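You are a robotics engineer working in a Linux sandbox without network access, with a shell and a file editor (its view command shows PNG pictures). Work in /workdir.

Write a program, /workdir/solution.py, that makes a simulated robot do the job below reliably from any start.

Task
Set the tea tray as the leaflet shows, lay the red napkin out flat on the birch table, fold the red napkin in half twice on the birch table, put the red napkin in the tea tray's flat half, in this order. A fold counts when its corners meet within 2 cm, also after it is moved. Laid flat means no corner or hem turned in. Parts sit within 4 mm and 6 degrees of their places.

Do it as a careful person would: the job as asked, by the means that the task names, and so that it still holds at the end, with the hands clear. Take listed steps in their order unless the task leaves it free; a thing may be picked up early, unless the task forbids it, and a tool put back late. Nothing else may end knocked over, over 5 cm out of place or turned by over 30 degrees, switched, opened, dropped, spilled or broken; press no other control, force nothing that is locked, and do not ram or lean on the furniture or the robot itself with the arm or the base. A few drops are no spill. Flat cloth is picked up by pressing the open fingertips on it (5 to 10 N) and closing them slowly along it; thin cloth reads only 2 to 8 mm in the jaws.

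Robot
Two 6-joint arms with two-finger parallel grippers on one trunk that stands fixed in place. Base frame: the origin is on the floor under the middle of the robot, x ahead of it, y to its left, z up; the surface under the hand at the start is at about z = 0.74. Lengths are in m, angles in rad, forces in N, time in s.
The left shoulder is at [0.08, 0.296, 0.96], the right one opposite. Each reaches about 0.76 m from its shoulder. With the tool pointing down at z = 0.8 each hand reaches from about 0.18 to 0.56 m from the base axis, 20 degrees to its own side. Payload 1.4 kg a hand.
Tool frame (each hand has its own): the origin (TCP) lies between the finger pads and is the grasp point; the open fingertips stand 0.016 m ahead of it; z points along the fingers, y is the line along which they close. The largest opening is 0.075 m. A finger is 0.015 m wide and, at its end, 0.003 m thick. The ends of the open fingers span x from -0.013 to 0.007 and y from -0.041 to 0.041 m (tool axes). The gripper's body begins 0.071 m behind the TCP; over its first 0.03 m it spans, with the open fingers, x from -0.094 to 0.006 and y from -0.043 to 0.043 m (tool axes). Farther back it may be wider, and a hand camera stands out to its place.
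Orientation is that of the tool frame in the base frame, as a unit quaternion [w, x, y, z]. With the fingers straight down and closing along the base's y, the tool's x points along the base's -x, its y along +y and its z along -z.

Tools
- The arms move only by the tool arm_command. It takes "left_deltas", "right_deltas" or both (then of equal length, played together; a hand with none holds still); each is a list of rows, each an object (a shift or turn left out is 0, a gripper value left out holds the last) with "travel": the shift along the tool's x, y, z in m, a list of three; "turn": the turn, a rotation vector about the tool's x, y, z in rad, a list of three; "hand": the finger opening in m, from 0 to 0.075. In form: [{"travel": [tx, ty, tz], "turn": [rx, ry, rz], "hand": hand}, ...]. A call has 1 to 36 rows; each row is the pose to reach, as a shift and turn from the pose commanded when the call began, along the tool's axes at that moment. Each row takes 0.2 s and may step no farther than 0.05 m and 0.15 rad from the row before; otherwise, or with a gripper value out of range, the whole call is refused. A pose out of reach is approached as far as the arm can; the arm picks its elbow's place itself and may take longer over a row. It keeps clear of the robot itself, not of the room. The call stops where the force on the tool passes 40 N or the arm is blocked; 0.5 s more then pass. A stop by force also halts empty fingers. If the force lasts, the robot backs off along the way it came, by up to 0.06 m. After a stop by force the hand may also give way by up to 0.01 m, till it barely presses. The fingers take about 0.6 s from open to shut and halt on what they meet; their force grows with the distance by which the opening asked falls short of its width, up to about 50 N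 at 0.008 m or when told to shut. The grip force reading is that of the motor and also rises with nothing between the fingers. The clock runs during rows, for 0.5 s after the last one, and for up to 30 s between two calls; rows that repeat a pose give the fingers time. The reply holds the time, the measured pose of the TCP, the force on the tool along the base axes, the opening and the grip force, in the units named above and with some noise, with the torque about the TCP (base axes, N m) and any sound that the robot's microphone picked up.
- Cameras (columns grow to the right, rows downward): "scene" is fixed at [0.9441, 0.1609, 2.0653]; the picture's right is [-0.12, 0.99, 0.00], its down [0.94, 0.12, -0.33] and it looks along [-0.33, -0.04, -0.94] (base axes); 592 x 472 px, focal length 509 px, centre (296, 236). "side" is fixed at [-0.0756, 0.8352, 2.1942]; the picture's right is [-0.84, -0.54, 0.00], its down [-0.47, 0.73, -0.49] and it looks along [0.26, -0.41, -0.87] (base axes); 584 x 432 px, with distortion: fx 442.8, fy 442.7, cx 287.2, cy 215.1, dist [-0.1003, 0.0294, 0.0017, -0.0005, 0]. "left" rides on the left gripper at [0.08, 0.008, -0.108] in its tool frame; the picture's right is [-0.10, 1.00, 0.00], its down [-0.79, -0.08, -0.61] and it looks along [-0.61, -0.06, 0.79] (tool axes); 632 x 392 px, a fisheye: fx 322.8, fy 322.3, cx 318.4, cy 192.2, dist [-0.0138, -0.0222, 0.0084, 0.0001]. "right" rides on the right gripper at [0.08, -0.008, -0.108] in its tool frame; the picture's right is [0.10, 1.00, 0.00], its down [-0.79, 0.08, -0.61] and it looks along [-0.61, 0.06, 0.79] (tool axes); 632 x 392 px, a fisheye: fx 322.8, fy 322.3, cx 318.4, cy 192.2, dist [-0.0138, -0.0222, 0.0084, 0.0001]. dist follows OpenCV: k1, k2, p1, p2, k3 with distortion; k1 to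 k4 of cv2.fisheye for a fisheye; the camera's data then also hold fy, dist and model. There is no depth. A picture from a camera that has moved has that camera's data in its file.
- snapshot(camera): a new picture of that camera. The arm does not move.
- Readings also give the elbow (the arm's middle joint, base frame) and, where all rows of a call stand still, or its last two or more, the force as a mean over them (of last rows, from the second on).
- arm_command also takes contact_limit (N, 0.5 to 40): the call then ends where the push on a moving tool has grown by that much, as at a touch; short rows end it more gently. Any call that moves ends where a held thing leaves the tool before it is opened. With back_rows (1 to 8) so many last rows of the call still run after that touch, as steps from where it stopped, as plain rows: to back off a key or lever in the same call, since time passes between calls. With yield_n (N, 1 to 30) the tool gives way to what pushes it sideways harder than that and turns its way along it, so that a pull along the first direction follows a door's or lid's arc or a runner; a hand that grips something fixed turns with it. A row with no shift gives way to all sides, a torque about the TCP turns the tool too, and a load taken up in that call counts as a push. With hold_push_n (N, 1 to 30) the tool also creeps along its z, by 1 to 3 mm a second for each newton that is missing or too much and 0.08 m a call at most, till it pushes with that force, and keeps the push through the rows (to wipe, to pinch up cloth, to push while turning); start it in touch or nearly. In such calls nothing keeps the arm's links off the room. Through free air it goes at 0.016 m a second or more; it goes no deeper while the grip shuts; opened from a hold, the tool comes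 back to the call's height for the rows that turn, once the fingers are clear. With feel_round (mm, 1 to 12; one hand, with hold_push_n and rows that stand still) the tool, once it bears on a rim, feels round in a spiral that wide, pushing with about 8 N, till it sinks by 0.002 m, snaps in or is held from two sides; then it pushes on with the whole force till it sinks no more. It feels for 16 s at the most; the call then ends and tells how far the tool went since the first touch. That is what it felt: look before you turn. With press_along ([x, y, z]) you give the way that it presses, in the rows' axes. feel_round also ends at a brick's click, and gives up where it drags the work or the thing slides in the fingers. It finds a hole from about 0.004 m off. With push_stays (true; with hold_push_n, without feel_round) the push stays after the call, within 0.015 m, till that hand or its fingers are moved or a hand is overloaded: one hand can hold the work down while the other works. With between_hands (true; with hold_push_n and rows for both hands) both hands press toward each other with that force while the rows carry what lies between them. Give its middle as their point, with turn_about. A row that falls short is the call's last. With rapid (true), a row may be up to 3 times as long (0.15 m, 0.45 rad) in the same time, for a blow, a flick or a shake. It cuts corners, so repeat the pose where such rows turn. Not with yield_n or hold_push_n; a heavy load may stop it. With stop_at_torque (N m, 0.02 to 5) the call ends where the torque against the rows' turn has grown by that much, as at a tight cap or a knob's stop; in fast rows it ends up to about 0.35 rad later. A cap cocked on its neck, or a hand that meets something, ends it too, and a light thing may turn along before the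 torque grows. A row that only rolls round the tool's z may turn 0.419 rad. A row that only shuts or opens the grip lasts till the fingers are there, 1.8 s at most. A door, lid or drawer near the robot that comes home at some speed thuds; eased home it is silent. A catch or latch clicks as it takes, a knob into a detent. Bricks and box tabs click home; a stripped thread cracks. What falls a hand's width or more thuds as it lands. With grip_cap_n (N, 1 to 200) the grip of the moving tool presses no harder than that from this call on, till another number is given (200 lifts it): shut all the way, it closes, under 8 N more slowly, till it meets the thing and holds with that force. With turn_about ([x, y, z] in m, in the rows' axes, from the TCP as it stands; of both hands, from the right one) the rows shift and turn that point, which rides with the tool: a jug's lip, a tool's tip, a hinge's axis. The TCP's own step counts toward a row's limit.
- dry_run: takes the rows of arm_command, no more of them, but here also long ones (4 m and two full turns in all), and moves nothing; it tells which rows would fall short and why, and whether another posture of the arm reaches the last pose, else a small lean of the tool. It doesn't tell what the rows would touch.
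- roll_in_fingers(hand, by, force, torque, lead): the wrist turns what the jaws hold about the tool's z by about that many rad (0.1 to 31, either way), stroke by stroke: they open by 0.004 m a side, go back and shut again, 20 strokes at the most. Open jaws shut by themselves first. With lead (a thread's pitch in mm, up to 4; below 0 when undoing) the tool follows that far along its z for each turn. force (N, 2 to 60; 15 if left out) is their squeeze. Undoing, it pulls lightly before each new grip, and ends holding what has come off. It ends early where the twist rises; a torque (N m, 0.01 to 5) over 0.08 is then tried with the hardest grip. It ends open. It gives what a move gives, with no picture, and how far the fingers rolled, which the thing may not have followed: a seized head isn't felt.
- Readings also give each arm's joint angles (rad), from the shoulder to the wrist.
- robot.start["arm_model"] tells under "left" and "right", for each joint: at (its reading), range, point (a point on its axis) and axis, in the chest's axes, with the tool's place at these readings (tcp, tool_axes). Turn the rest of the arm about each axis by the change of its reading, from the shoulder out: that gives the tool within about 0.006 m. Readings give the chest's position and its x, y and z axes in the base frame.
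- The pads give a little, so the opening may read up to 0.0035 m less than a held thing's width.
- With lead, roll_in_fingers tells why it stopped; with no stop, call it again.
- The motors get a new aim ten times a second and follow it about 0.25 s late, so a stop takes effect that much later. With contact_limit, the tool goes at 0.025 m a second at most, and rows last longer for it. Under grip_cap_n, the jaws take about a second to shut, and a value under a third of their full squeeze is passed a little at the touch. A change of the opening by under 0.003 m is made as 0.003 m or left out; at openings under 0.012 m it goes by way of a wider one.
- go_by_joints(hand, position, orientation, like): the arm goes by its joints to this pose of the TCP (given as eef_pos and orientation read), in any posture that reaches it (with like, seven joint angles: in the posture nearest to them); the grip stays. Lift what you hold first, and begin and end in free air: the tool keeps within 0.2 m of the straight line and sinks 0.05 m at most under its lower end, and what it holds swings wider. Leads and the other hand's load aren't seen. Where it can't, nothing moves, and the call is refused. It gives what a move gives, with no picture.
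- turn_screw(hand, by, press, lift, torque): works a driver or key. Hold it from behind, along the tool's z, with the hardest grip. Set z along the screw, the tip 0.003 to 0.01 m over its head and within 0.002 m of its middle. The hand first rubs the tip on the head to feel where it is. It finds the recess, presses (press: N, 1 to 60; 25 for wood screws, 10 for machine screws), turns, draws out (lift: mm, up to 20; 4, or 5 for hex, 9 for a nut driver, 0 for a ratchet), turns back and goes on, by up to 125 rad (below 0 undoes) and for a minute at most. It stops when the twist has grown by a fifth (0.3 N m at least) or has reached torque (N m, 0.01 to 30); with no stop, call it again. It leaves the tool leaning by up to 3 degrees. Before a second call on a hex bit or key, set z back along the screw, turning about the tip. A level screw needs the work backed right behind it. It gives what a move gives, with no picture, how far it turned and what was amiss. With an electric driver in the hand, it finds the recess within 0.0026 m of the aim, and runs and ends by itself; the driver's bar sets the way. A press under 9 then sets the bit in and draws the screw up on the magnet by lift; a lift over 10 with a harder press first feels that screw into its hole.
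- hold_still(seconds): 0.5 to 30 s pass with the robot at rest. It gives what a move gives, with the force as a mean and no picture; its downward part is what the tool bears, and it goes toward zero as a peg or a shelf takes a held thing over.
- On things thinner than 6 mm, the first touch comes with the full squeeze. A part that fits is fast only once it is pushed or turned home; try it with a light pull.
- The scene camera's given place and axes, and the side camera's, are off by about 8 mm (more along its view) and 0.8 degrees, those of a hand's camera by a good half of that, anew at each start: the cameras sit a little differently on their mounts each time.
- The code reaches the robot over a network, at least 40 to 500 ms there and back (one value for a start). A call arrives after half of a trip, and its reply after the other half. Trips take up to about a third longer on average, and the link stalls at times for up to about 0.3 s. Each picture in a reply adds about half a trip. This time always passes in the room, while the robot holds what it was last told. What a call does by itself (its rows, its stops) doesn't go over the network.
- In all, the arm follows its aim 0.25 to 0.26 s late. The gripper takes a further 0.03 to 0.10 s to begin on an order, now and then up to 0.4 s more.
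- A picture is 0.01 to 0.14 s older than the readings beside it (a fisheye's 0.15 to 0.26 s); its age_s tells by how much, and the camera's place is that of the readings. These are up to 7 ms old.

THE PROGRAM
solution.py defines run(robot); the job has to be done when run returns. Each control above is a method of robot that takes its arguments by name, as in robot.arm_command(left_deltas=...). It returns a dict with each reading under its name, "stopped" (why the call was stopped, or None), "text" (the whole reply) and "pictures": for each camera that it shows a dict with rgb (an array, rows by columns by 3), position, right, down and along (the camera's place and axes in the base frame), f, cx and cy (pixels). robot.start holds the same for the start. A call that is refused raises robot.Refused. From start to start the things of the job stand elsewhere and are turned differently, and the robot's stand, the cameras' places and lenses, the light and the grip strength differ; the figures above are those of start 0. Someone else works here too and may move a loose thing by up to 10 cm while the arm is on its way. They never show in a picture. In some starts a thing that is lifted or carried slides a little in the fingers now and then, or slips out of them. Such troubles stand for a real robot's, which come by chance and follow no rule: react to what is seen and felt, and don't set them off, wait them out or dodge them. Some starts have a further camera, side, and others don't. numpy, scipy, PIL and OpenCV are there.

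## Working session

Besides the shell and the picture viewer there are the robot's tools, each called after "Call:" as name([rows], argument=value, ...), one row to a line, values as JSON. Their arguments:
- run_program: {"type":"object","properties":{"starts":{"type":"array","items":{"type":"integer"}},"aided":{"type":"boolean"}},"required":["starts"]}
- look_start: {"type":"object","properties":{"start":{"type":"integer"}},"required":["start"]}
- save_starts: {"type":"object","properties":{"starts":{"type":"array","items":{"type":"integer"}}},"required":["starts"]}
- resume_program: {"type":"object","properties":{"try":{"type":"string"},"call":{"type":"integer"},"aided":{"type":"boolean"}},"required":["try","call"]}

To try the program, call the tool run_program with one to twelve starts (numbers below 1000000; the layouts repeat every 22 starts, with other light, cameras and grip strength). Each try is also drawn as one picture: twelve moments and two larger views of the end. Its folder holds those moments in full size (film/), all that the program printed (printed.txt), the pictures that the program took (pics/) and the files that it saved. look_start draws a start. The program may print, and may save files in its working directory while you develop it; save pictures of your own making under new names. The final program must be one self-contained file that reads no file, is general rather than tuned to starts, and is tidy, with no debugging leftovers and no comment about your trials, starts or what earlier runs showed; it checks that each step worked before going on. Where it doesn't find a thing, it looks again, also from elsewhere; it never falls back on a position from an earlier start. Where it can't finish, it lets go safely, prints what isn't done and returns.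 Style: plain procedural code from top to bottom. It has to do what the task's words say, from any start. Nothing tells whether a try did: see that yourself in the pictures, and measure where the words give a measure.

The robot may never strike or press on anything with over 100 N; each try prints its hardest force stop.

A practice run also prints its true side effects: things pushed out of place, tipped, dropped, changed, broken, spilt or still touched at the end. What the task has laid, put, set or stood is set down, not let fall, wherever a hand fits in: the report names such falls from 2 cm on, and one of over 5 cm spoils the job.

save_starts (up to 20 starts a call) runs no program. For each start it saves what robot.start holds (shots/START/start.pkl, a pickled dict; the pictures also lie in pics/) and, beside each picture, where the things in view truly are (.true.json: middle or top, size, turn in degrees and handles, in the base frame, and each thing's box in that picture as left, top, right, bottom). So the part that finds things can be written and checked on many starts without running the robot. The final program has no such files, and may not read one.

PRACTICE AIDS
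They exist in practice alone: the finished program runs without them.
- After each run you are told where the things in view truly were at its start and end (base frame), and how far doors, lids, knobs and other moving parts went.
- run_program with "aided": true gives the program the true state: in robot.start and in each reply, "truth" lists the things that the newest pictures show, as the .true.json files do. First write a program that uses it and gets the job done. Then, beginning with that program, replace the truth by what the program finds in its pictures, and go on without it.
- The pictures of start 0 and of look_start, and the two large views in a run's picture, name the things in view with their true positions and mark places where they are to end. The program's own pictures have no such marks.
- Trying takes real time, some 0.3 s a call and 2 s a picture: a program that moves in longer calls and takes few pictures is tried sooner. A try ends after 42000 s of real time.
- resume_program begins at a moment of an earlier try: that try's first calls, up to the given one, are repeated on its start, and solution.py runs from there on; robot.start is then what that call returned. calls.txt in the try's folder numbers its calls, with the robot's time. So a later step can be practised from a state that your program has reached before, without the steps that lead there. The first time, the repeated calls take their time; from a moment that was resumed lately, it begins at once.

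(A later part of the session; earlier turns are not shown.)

```bash
cd /workdir && ls && wc -l src/*.py
```

```text
ba.py
ba2.py
ba3.py
ba4.py
ba5.py
build.py
cams.pkl
cl.py
corr.pkl
cs.py
dg.sh
dv.py
edit.py
exp
fing.py
flats.pkl
ims.pkl
kin.py
lib.py
lib_old.py
o1.txt
o2.txt
old_d_parts.py
old_e_cloth.py
pics
pl.py
ps.py
runs
shots
solution.py
src
src_bak10
src_bak12
src_bak13
src_bak14
src_bak15
src_bak16
src_bak5
src_bak6
src_bak7
src_bak8
src_bak9
src_dev.py
start0
t1.py
t10.py
t11.py
t12.py
t13.py
t14.py
t15.py
t16.py
t17.py
t18.py
t19.py
t2.py
t20.py
t21.py
t22.py
t23.py
t24.py
t25.py
t26.py
t27.py
t28.py
t29.py
t3.py
t30.py
t31.py
t32.py
t33.py
t34.py
t35.py
t36.py
t37.py
t38.py
t39.py
t4.py
t40.py
t41.py
t42.py
t43.py
t44.py
t45.py
t46.py
t47.py
t48.py
t49.py
t5.py
t50.py
t51.py
t52.py
t53.py
t54.py
t55.py
t56.py
t57.py
t58.py
t59.py
t6.py
t60.py
t61.py
t62.py
t63.py
t64.py
t65.py
t66.py
t67.py
t68.py
t69.py
t7.py
t70.py
t71.py
t72.py
t73.py
t74.py
t75.py
t76.py
t77.py
t78.py
t79.py
t8.py
t80.py
t81.py
t82.py
t83.py
t84.py
t85.py
t86.py
t87.py
t88.py
t89.py
t9.py
t90.py
tl.py
v
vis.py
   280 src/a_base.py
   272 src/b_vision.py
   249 src/c_room.py
   590 src/d_parts.py
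   155 src/e_cloth.py
   386 src/f_hands.py
   236 src/g_lay.py
   282 src/h_fold.py
   122 src/z_run.py
  2572 total
```

```bash
cd /workdir && cat src/h_fold.py src/z_run.py
```

```text
# ---------------------------------------------------------------- folding

BITE = 0.018                               # a pleat reaches this far up between the fingers
HANG = SIDE / 2 - BITE                     # how far the hems hang below the fingertips
RIDGE = 0.061                              # for the second fold, the first crease's middle is lifted this high
DRAG = 0.016                               # and drawn this far away from the hems;
RIDGE_INSET = 0.039                        # the ridge is taken this far from them,
RIDGE_OPENING = 0.045                      # from this opening,
RIDGE_SLOPE = 18 * DEG                     # where it falls by this much
RIDGE_BITE = 0.038                         # and reaches this far up between the fingers
TWO_LAYERS = 0.0017                        # a pleat of two layers reads thicker than this,
WHOLE_RIDGE = (0.0023, 0.006)              # and their ridge between these
SPREAD = 0.006                             # the hands part by this much to keep the ridge taut


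def lifted_to(far):
    """Steps that lift cloth by its crease till it hangs free, and carry it to `far` from where it is to end."""
    high = HANG + 0.035
    return [(0, 0, 0.4 * high), (0, 0, 0.8 * high)] + [(share, share * far, high) for share in (0.25, 0.5, 0.75, 1)]


def first_fold_places(w):
    """Ways to lay the first fold: the crease is drawn toward the robot's left, and some way on so that no hem stays
    rolled under. Each is (worth, the crease's middle, the direction across it, steps)."""
    descent = np.array([(1, 1, 1), (1, 0.76, 0.84), (1, 0.5, 0.58), (1, 0.25, 0.28), (1, 0.09, 0.06), (1, 0, 0)])
    places = []
    for ahead, aside, across in grid((0.08, 0.02), (0.09, 0.03), (15 * DEG, 15 * DEG)) + (0.16, -0.25, -60 * DEG):
        middle = table_spot(w, ahead, aside)
        things, edges = free_room(w, rim_of(middle + 0.04 * toward(across), across, (SIDE / 4 + 0.04, SIDE / 2)))
        if things > 0.005 and edges > -0.07:
            line = {"left": middle - (SIDE / 4 - 0.011) * toward(across),
                    "right": middle + (SIDE / 4 - RIDGE_INSET) * toward(across)}
            _, _, marks, faults = ridge_grips(w, line)
            worth = 1.5 * np.max(np.where(marks > 0, marks, -1) - faults)
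            worth += 0.5 * aside - 5 * max(0, 0.025 - things) - 3 * max(0, 0.01 - edges)
            places += [(worth + 6 * far, middle - (SIDE / 4 - BITE) * toward(across), across,
                        lifted_to(far) + list(descent * (1, far, HANG))) for far in (0.2, 0.24)]
    return places


def crease_frame(middle, across, level=0.0, tip_over=0.0):
    """The frame of a held crease: x across it, y along it to the left hand; `tip_over` points the fingers back."""
    return pose(np.r_[middle, TABLE_Z + level], rot(across * UP) @ rot((0, tip_over, 0)))


def frame_of(line):
    return crease_frame((line["left"] + line["right"]) / 2, bearing(line["left"] - line["right"]) - np.pi / 2)


def ridge_grips(w, line):
    """Each hand's ways to take the second crease, leaning away from the other; the right one then swings to bring the
    ridge level. Returns the poses that take it, those that hold it (in its frame), and each pair's mark and fault."""
    reach, taking, holding, faults = np.linalg.norm(line["left"] - line["right"]) / 2, {}, {}, []
    for hand, side, shares, spread in (("left", 1, [0], 0), ("right", -1, [1, 0.5, 0], SPREAD)):
        ways = [(lean * DEG, share, flip) for lean in (20, 25, 30, 35, 40, 44, 48) for share in shares for flip in (1, -1)]
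        before, holding[hand] = (np.array([fingertips((0, side * (reach + held * spread)), -side * flip * np.pi / 2,
                                                      flip * (lean - held * share * RIDGE_SLOPE), -TABLE_Z)
                                           for lean, share, flip in ways]) for held in (0, 1))
        taking[hand] = frame_of(line) @ before
        faults.append([0.5 * abs(lean - 40 * DEG) + shares[0] - share for lean, share, _ in ways])
    marks = [np.minimum.outer(*(pose_marks(w, hand, taking[hand]) for hand in HANDS)), apart_marks(w, taking),
             apart_marks(w, {hand: frame_of(line) @ holding[hand] for hand in HANDS})]
    return taking, holding, np.min(marks, 0), np.add.outer(*faults)


def second_fold_ways(w, first):
    """Ways to carry the second crease from its `first` frame: it is drawn up over the table's near edge, which sweeps
    all four layers back. Each is a worth and the frames on the way."""
    ways, start = [], bearing(first[:2, 0])
    for ahead, aside, across in grid((0.03, 0.015), (0.06, 0.03), (15 * DEG, 15 * DEG)) + (0.15, -0.24, 15 * DEG):
        crease = table_spot(w, ahead, aside)
        things, edges = free_room(w, rim_of(crease - (SIDE / 4 - BITE) * toward(across), across, (SIDE / 4, SIDE / 4)))
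        behind = min(0.045 + SIDE / 4 * np.sin(across), table_spot(w, 0, aside)[0] - PLATE[0] - 0.022)
        far = (ahead + behind) / np.cos(across)
        if things > 0.01 and behind > 0.02 + SIDE / 4 * np.sin(across):
            worth = 2 * aside - across - 10 * max(0, 0.005 - edges) - 5 * max(0, 0.04 - things)
            corner = crease + 0.03 * toward(across + np.pi / 2)
            worth += np.clip(taking_mark(w, {"left": corner}, across + 135 * DEG), -1, 0.4)
            steps = lifted_to(far) + [(1, far, HANG - 0.03), (1, far / 2 + 0.01, HANG / 2), (1, 0.02, 0.028), (1, 0, 0.008)]
            for hanging, lying in np.array([(10, 10), (25, 10), (40, 10), (25, 25), (40, 25), (-5, -5)]) * DEG:
                frames = [crease_frame(first[:2, 3] + share * (crease - first[:2, 3]) - back * toward(across),
                                       start + share * wrapped(across - start), up,
                                       share * lying + back / far * (hanging - lying)) for share, back, up in steps]
                ways.append((worth - 0.5 * abs(lying - 10 * DEG) - 0.2 * abs(hanging - lying), np.array(frames)))
    return sorted(ways, key=lambda way: -way[0])


def middle_line(middles, first, inset):
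    """The hands' spots on the line from the middle of a side to the middle of the opposite one."""
    left, right = middles[first], middles[first - 2]
    along = unit(left - right)
    return {"left": left - inset[0] * along, "right": right + inset[1] * along}


def trail_of(route):
    """The direction in which cloth trails at the end of a route."""
    return unit(tip_of(route[-2])[:2] - tip_of(route[-1])[:2])


def lay_crease(w, routes, lag):
    """Lay a held crease down with both halves trailing, and let go."""
    carry(w, routes, 0.1, lag)
    w["trail"] = trail_of(routes["left"])
    shot(w, "laid", HANDS)  #DBG
    let_down(w, HANDS, w["trail"])


def plan_first_fold(w, middles):
    """The best way to fold the napkin by two of its hems' middles, twisting it only if need be: a mark and the routes."""
    places = first_fold_places(w)
    for stiffness in (12, 3):
        plans = []
        for spots in (middle_line(middles, first, (0.018, 0.018)) for first in range(4)):
            along = spots["left"] - spots["right"]
            closing, reach = bearing(along) - np.pi / 2, np.linalg.norm(along) / 2
            choices = [(worth, crease_spots(middle, across, reach), {hand: across for hand in HANDS},
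                        wrapped(across - closing), toward(across), tipped(across, 35 * DEG), steps)
                       for worth, middle, across, steps in places]
            plans.append(plan_carry(w, spots, {hand: closing for hand in HANDS}, choices, (30, 30, stiffness, 2)))
        mark, routes = max(plans, key=lambda plan: plan[0])
        if routes:
            break
    return mark, routes


def first_fold(w, red, outline):
    """Fold the flat napkin by the middles of two opposite hems; if they are hard to reach, only move it nearer.

    True if it was lifted.
    """
    mark, routes = plan_first_fold(w, side_middles(outline))
    print("  fold", round(mark, 2), routes and describe(routes))  #DBG
    if not routes:
        askew = wrapped(bearing(sides_of(four_corners(outline))[0]) - w["places"]["table"][2], np.pi / 2)
        shift_napkin(w, red, outline, table_spot(w, SIDE / 2 + 0.02, MIDDLE + 0.03), -askew)
    if not routes or not take_cloth(w, red, routes, 8, smooth=True):
        return False
    lay_crease(w, routes, 0.012)
    return True


def see_folded(w):
    """The map of the folded napkin and its outline, with a corner that hangs over the table's near edge filled in."""
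    red, outline = see_napkin(w)
    seen = outline[table_coords(w, outline)[:, 0] > 0.006]
    corners = four_corners(seen)
    corners = np.roll(corners, -table_coords(w, corners)[:, 0].argmin(), 0)
    if table_coords(w, corners[0])[0] < -0.008:
        corners[0] = corners[1] + corners[3] - corners[2]
        whole = evenly_spaced(corners[[0, 1, 2, 3, 0]])
        points = np.vstack([seen, whole[table_coords(w, whole)[:, 0] <= 0.006]])
        outline = evenly_spaced(points[np.argsort(bearing(points - points.mean(0)))])
    return red, outline


def creased_side(w, outline):
    """Which side of the folded napkin is the crease that the hands last held."""
    middles = side_middles(outline)
    return np.argmin(unit(middles - middles.mean(0)) @ w["trail"])


def plan_second_fold(w, line):
    """The best way to take the second crease at the hands' spots and to lay it down: a mark and the routes."""
    (taking, holding, grip_marks, faults), best = ridge_grips(w, line), (-np.inf, None)
    for worth, frames in second_fold_ways(w, frame_of(line)):
        if worth + 0.5 <= best[0]:
            break
        poses = {hand: frames @ holding[hand][:, None] for hand in HANDS}
        poses["right"][:, :-2, 2, 3] -= RIDGE_BITE - BITE
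        poses["right"][:, -2:, :2, 3] -= (RIDGE_BITE - BITE) * unit(frames[-1, :2, 0])
        marks = [pose_marks(w, hand, poses[hand].reshape(-1, 4, 4)).reshape(-1, len(frames)).min(1) for hand in HANDS]
        marks = np.minimum(np.minimum.outer(*marks), grip_marks)
        worths = worth + np.where(marks > 0, np.minimum(marks, 0.5), -np.inf) - faults
        picks = np.unravel_index(worths.argmax(), worths.shape)
        routes = {hand: [taking[hand][pick], *poses[hand][pick]] for hand, pick in zip(HANDS, picks)}
        if worths.max() > best[0] and route_mark(w, routes) > 0:
            best = (worths.max(), routes)
    return best


def regrip(w, hand, by):
    """Loosen the fingers round a standing pleat, move them along it and shut them again."""
    set_grip(w, hand, 0.014)
    move(w, hand, shifted(aim(w, hand), by), speed=0.03, rest=1)
    for _ in range(2):
        set_grip(w, hand, 0, 1)
    print("  regrip", opening(w, hand))  #DBG


def take_ridge(w, left, right):
    """Lift the crease with the left hand and close the right one on the ridge; if it doesn't hold both layers, draw the
    ridge up farther and try again. `left` and `right` are the hands' poses on the flat cloth."""
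    along = unit(tip_of(right) - tip_of(left))
    for more in (0, 0.012, 0.024):
        drag = DRAG + more
        move(w, "left", shifted(left, (RIDGE + more / 3) * UP + (0.008 - drag) * along), speed=0.05, rest=2)
        shot(w, "ridge", ["right"])  #DBG
        ridge = shifted(right, 0.007 * UP - (0.008 + drag) * along)
        move(w, "right", shifted(ridge, 0.03 * UP + 0.01 * along), shifted(ridge, 0.004 * UP), speed=0.05)
        settle(w, ["right"])
        move(w, "right", ridge, speed=0.03, rest=2)
        for width in (0.022, 0.01, 0, 0):
            play(w, {"right": [ridge]}, {"right": width})
        shot(w, "took", ["right"])  #DBG
        if WHOLE_RIDGE[0] < opening(w, "right") < WHOLE_RIDGE[1] or more > 0.02:
            return
        set_grip(w, "right", RIDGE_OPENING, 4)
        move(w, "right", shifted(ridge, 0.04 * UP + 0.02 * along), speed=0.05)


def second_fold(w, red, outline, inset):
    """Fold the halved napkin across. Fingers pressed on its open side would take up the top layer only, so the left
    hand lifts the middle of the crease, `inset` from it, and the right one takes the ridge that this raises in both layers.

    True if the left hand closed on nothing.
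    """
    line = middle_line(side_middles(outline), creased_side(w, outline), (inset, RIDGE_INSET))
    mark, routes = plan_second_fold(w, line)
    print("  fold", round(mark, 2), routes and describe(routes))  #DBG
    targets = routes and hover(w, {hand: route[0] for hand, route in routes.items()}, red, PINCH, True)
    if not targets:
        return False
    left, right = (targets[hand] for hand in HANDS)
    along = unit(tip_of(right) - tip_of(left))
    move(w, "right", shifted(right, 0.06 * UP + 0.03 * along), speed=0.08, grip=RIDGE_OPENING)
    pinch(w, {"left": left}, 9)
    for _ in range(2):
        if has_cloth(w, "left") and opening(w, "left") < TWO_LAYERS:
            regrip(w, "left", -0.007 * along - 0.001 * UP)
            left = shifted(left, -0.007 * along)
    if not has_cloth(w, "left"):
        withdraw(w, HANDS)
        return True
    take_ridge(w, left, right)
    spare = apart(left, targets["left"])[0]
    routes["left"] = [shifted(frame, spare * unit(tip_of(frame) - tip_of(other))) for frame, other in zip(*routes.values())]
    lay_crease(w, routes, 0)
    return False


# ---------------------------------------------------------------- putting the napkin in the tray

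CORNER_INSET = 0.014                       # the folded napkin is taken this far from its closed corner
INTO_TRAY = [(0, 0, 0.035), (0.3, 0.08, 0.07), (1, 0.27, 0.07), (1, 0.2, 0.07), (1, 0.1, 0.05), (1, 0.03, 0.02), (1, 0, 0)]


def tray_places(w, inward):
    """Ways to draw the folded napkin by its closed corner over the tray's near right corner into the flat half."""
    tray = w["places"]["tray"]
    trail, places = tray[2] - 135 * DEG, []
    for margin in (0.024, 0.031, 0.038):
        corner = apply(on_table(tray), (TRAY_INSIDE[0] - margin, INSERT_EDGE - margin, 0))[:2]
        for tilt in np.array([0, 15, 30]) * DEG:
            places.append((-20 * margin - 0.3 * tilt, {"left": corner + CORNER_INSET * toward(trail)},
                           {"left": trail + np.pi / 2}, wrapped(trail - inward), toward(trail),
                           tipped(trail + np.pi / 2, tilt), INTO_TRAY))
    return places


def closed_corner(w, corners):
    """Which corner of the twice folded napkin is the middle of the cloth."""
    return np.argmin(unit(corners - corners.mean(0)) @ turned(w["trail"], np.pi / 4))


def plan_to_tray(w, corner, inward):
    return plan_carry(w, {"left": corner + CORNER_INSET * toward(inward)}, {"left": inward + np.pi / 2},
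                      tray_places(w, inward), (8, 8, 3, 0.05), TRAY_FLOOR + 0.005)


def draw_into_tray(w, red, outline):
    """Squeeze the folded napkin's closed corner, which holds all four layers, and draw it into the tray."""
    corners = four_corners(outline)
    closed = closed_corner(w, corners)
    mark, routes = plan_to_tray(w, corners[closed], bearing(corners[closed - 2] - corners[closed]))
    print("  to tray", round(mark, 2), routes and describe(routes))  #DBG
    if routes and take_cloth(w, red, routes, 5, OPEN, True):
        shot(w, "taken", ["left"])  #DBG
        carry(w, routes, 0.08)
        shot(w, "laid", ["left"])  #DBG
        withdraw(w, ["left"], 0.035)


# ---------------------------------------------------------------- the job

STEPS = ("set the tea tray", "lay the napkin flat", "fold it in half", "fold it in half again", "put it in the tray")


def is_folded(outline, folds, short, long, bent):
    """Whether an outline is that of the napkin after so many folds: four sides, none too `short`, `long` or `bent`."""
    corners = four_corners(outline)
    spare = np.sort(np.linalg.norm(sides_of(corners), axis=1)) - np.array([0.5, 0.5, 1 / folds, 1 / folds]) * SIDE
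    return -short < spare.min() and spare.max() < long and np.abs(beyond(corners, outline)).max() < bent


def is_in_tray(w, outline):
    ahead, aside = turned(outline - w["places"]["tray"][:2], -w["places"]["tray"][2]).T
    return max(np.abs(ahead).max() - TRAY_INSIDE[0], aside.max() - INSERT_EDGE, -aside.min() - TRAY_INSIDE[1]) < 0.012


def open_again(w, red, outline):
    """Undo folds that came out badly, by the top layer on the side away from the last crease."""
    area, corners, tips = area_of(outline) / SIDE ** 2, four_corners(outline), tips_of(outline)
    crease = creased_side(w, outline)
    if 0.42 < area < 0.65 and lay_by_best_hem(w, red, outline, [(1, tips[crease - 2], tips[crease - 1])], 0.02):
        return
    if area < 0.65:
        closed = closed_corner(w, corners)
        shake_out(w, red, corners[closed - 2] + 0.05 * unit(corners[closed] - corners[closed - 2]))


def fold_once(w):
    """Lay the napkin flat and fold it in half. Returns its map and its outline."""
    for leeway in np.linspace(1, 1.6, 5):
        w["steps done"] = 1
        red, outline = lay_flat(w)
        w["steps done"] = 2
        if first_fold(w, red, outline):
            red, outline = see_folded(w)
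            tell(w, "fold1", outline)  #DBG
            if is_folded(outline, 1, 0.0125 * leeway, 0.012 * leeway, 0.014 * leeway):
                w["steps done"] = 3
                return red, outline
            print("BAD first fold")  #DBG
            open_again(w, red, outline)
    raise RuntimeError("the napkin could not be folded in half")


def fold_twice(w):
    """Lay the napkin flat and fold it in half twice."""
    for _ in range(3):
        (red, outline), inset = fold_once(w), 0.011
        for _ in range(4):
            inset += 0.004 * second_fold(w, red, outline, inset)
            red, outline = see_folded(w)
            tell(w, "fold2", outline)  #DBG
            if not is_folded(outline, 1, 0.04, 0.02, 0.02):
                break
        if is_folded(outline, 2, 0.025, 0.02, 0.016):
            w["steps done"] = 4
            return
        print("BAD second fold")  #DBG
        open_again(w, red, outline)
    raise RuntimeError("the napkin could not be folded a second time")


def check_tray(w):
    """Look at the tray again, and at the uppermost parts in it."""
    place, share = search_tray(take(w, w["fixed"][0]), w["places"]["tray"])
    print("  tray", place - w["places"]["tray"], share)  #DBG
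    if share > 0.5 and np.linalg.norm(place - w["places"]["tray"]) > 0.015:
        move_tray(w, place)
    covered = [part.get("on") for part in PARTS.values()]
    doubtful = [name for name in PARTS if name not in covered]
    for target in calibration_poses(w)["left"][4:]:
        if doubtful and travel(w, "left", target):
            view, parts = look(w, "left"), w["parts"]
            doubtful = [name for name in doubtful if not see_seated(dict(w, parts=dict(parts)), view, name)]
    park(w)
    if doubtful:
        print("Not done: the " + " and the ".join(doubtful) + " no longer seem to sit right in the tray.")


def put_in_tray(w):
    red, outline = see_folded(w)
    for _ in range(4):
        draw_into_tray(w, red, outline)
        red, outline = see_folded(w)
        tell(w, "tray", outline)  #DBG
        if not is_folded(outline, 2, 0.06, 0.04, 0.03):
            raise RuntimeError("the napkin came unfolded on its way to the tray")
        if is_in_tray(w, outline):
            return
    raise RuntimeError("the napkin could not be brought into the tray's flat half")


def empty_hands(w):
    """Set down whatever the hands hold, and take them out of the way."""
    settle(w)
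    for hand in HANDS:
        if hand in w["held"]:
            put_aside(w, hand)
        elif has_cloth(w, hand):
            here = aim(w, hand)
            move(w, hand, shifted(here, (TABLE_Z + 0.02 - tip_of(here)[2]) * UP), speed=0.05, contact_limit=8)
            withdraw(w, [hand])
    park(w)


def run(robot):
    w = make_world(robot)
    try:
        set_tray(w, calibrate(w))
        fold_twice(w)
        check_tray(w)
        put_in_tray(w)
    except Exception as trouble:
        traceback.print_exc(file=sys.stdout)  #DBG
        print(f"Stopped: {trouble}. Not done: {', '.join(STEPS[w['steps done']:])}.")
        try:
            empty_hands(w)
        except robot.Refused as refusal:
            print(f"The hands could not be taken out of the way: {refusal}")
```

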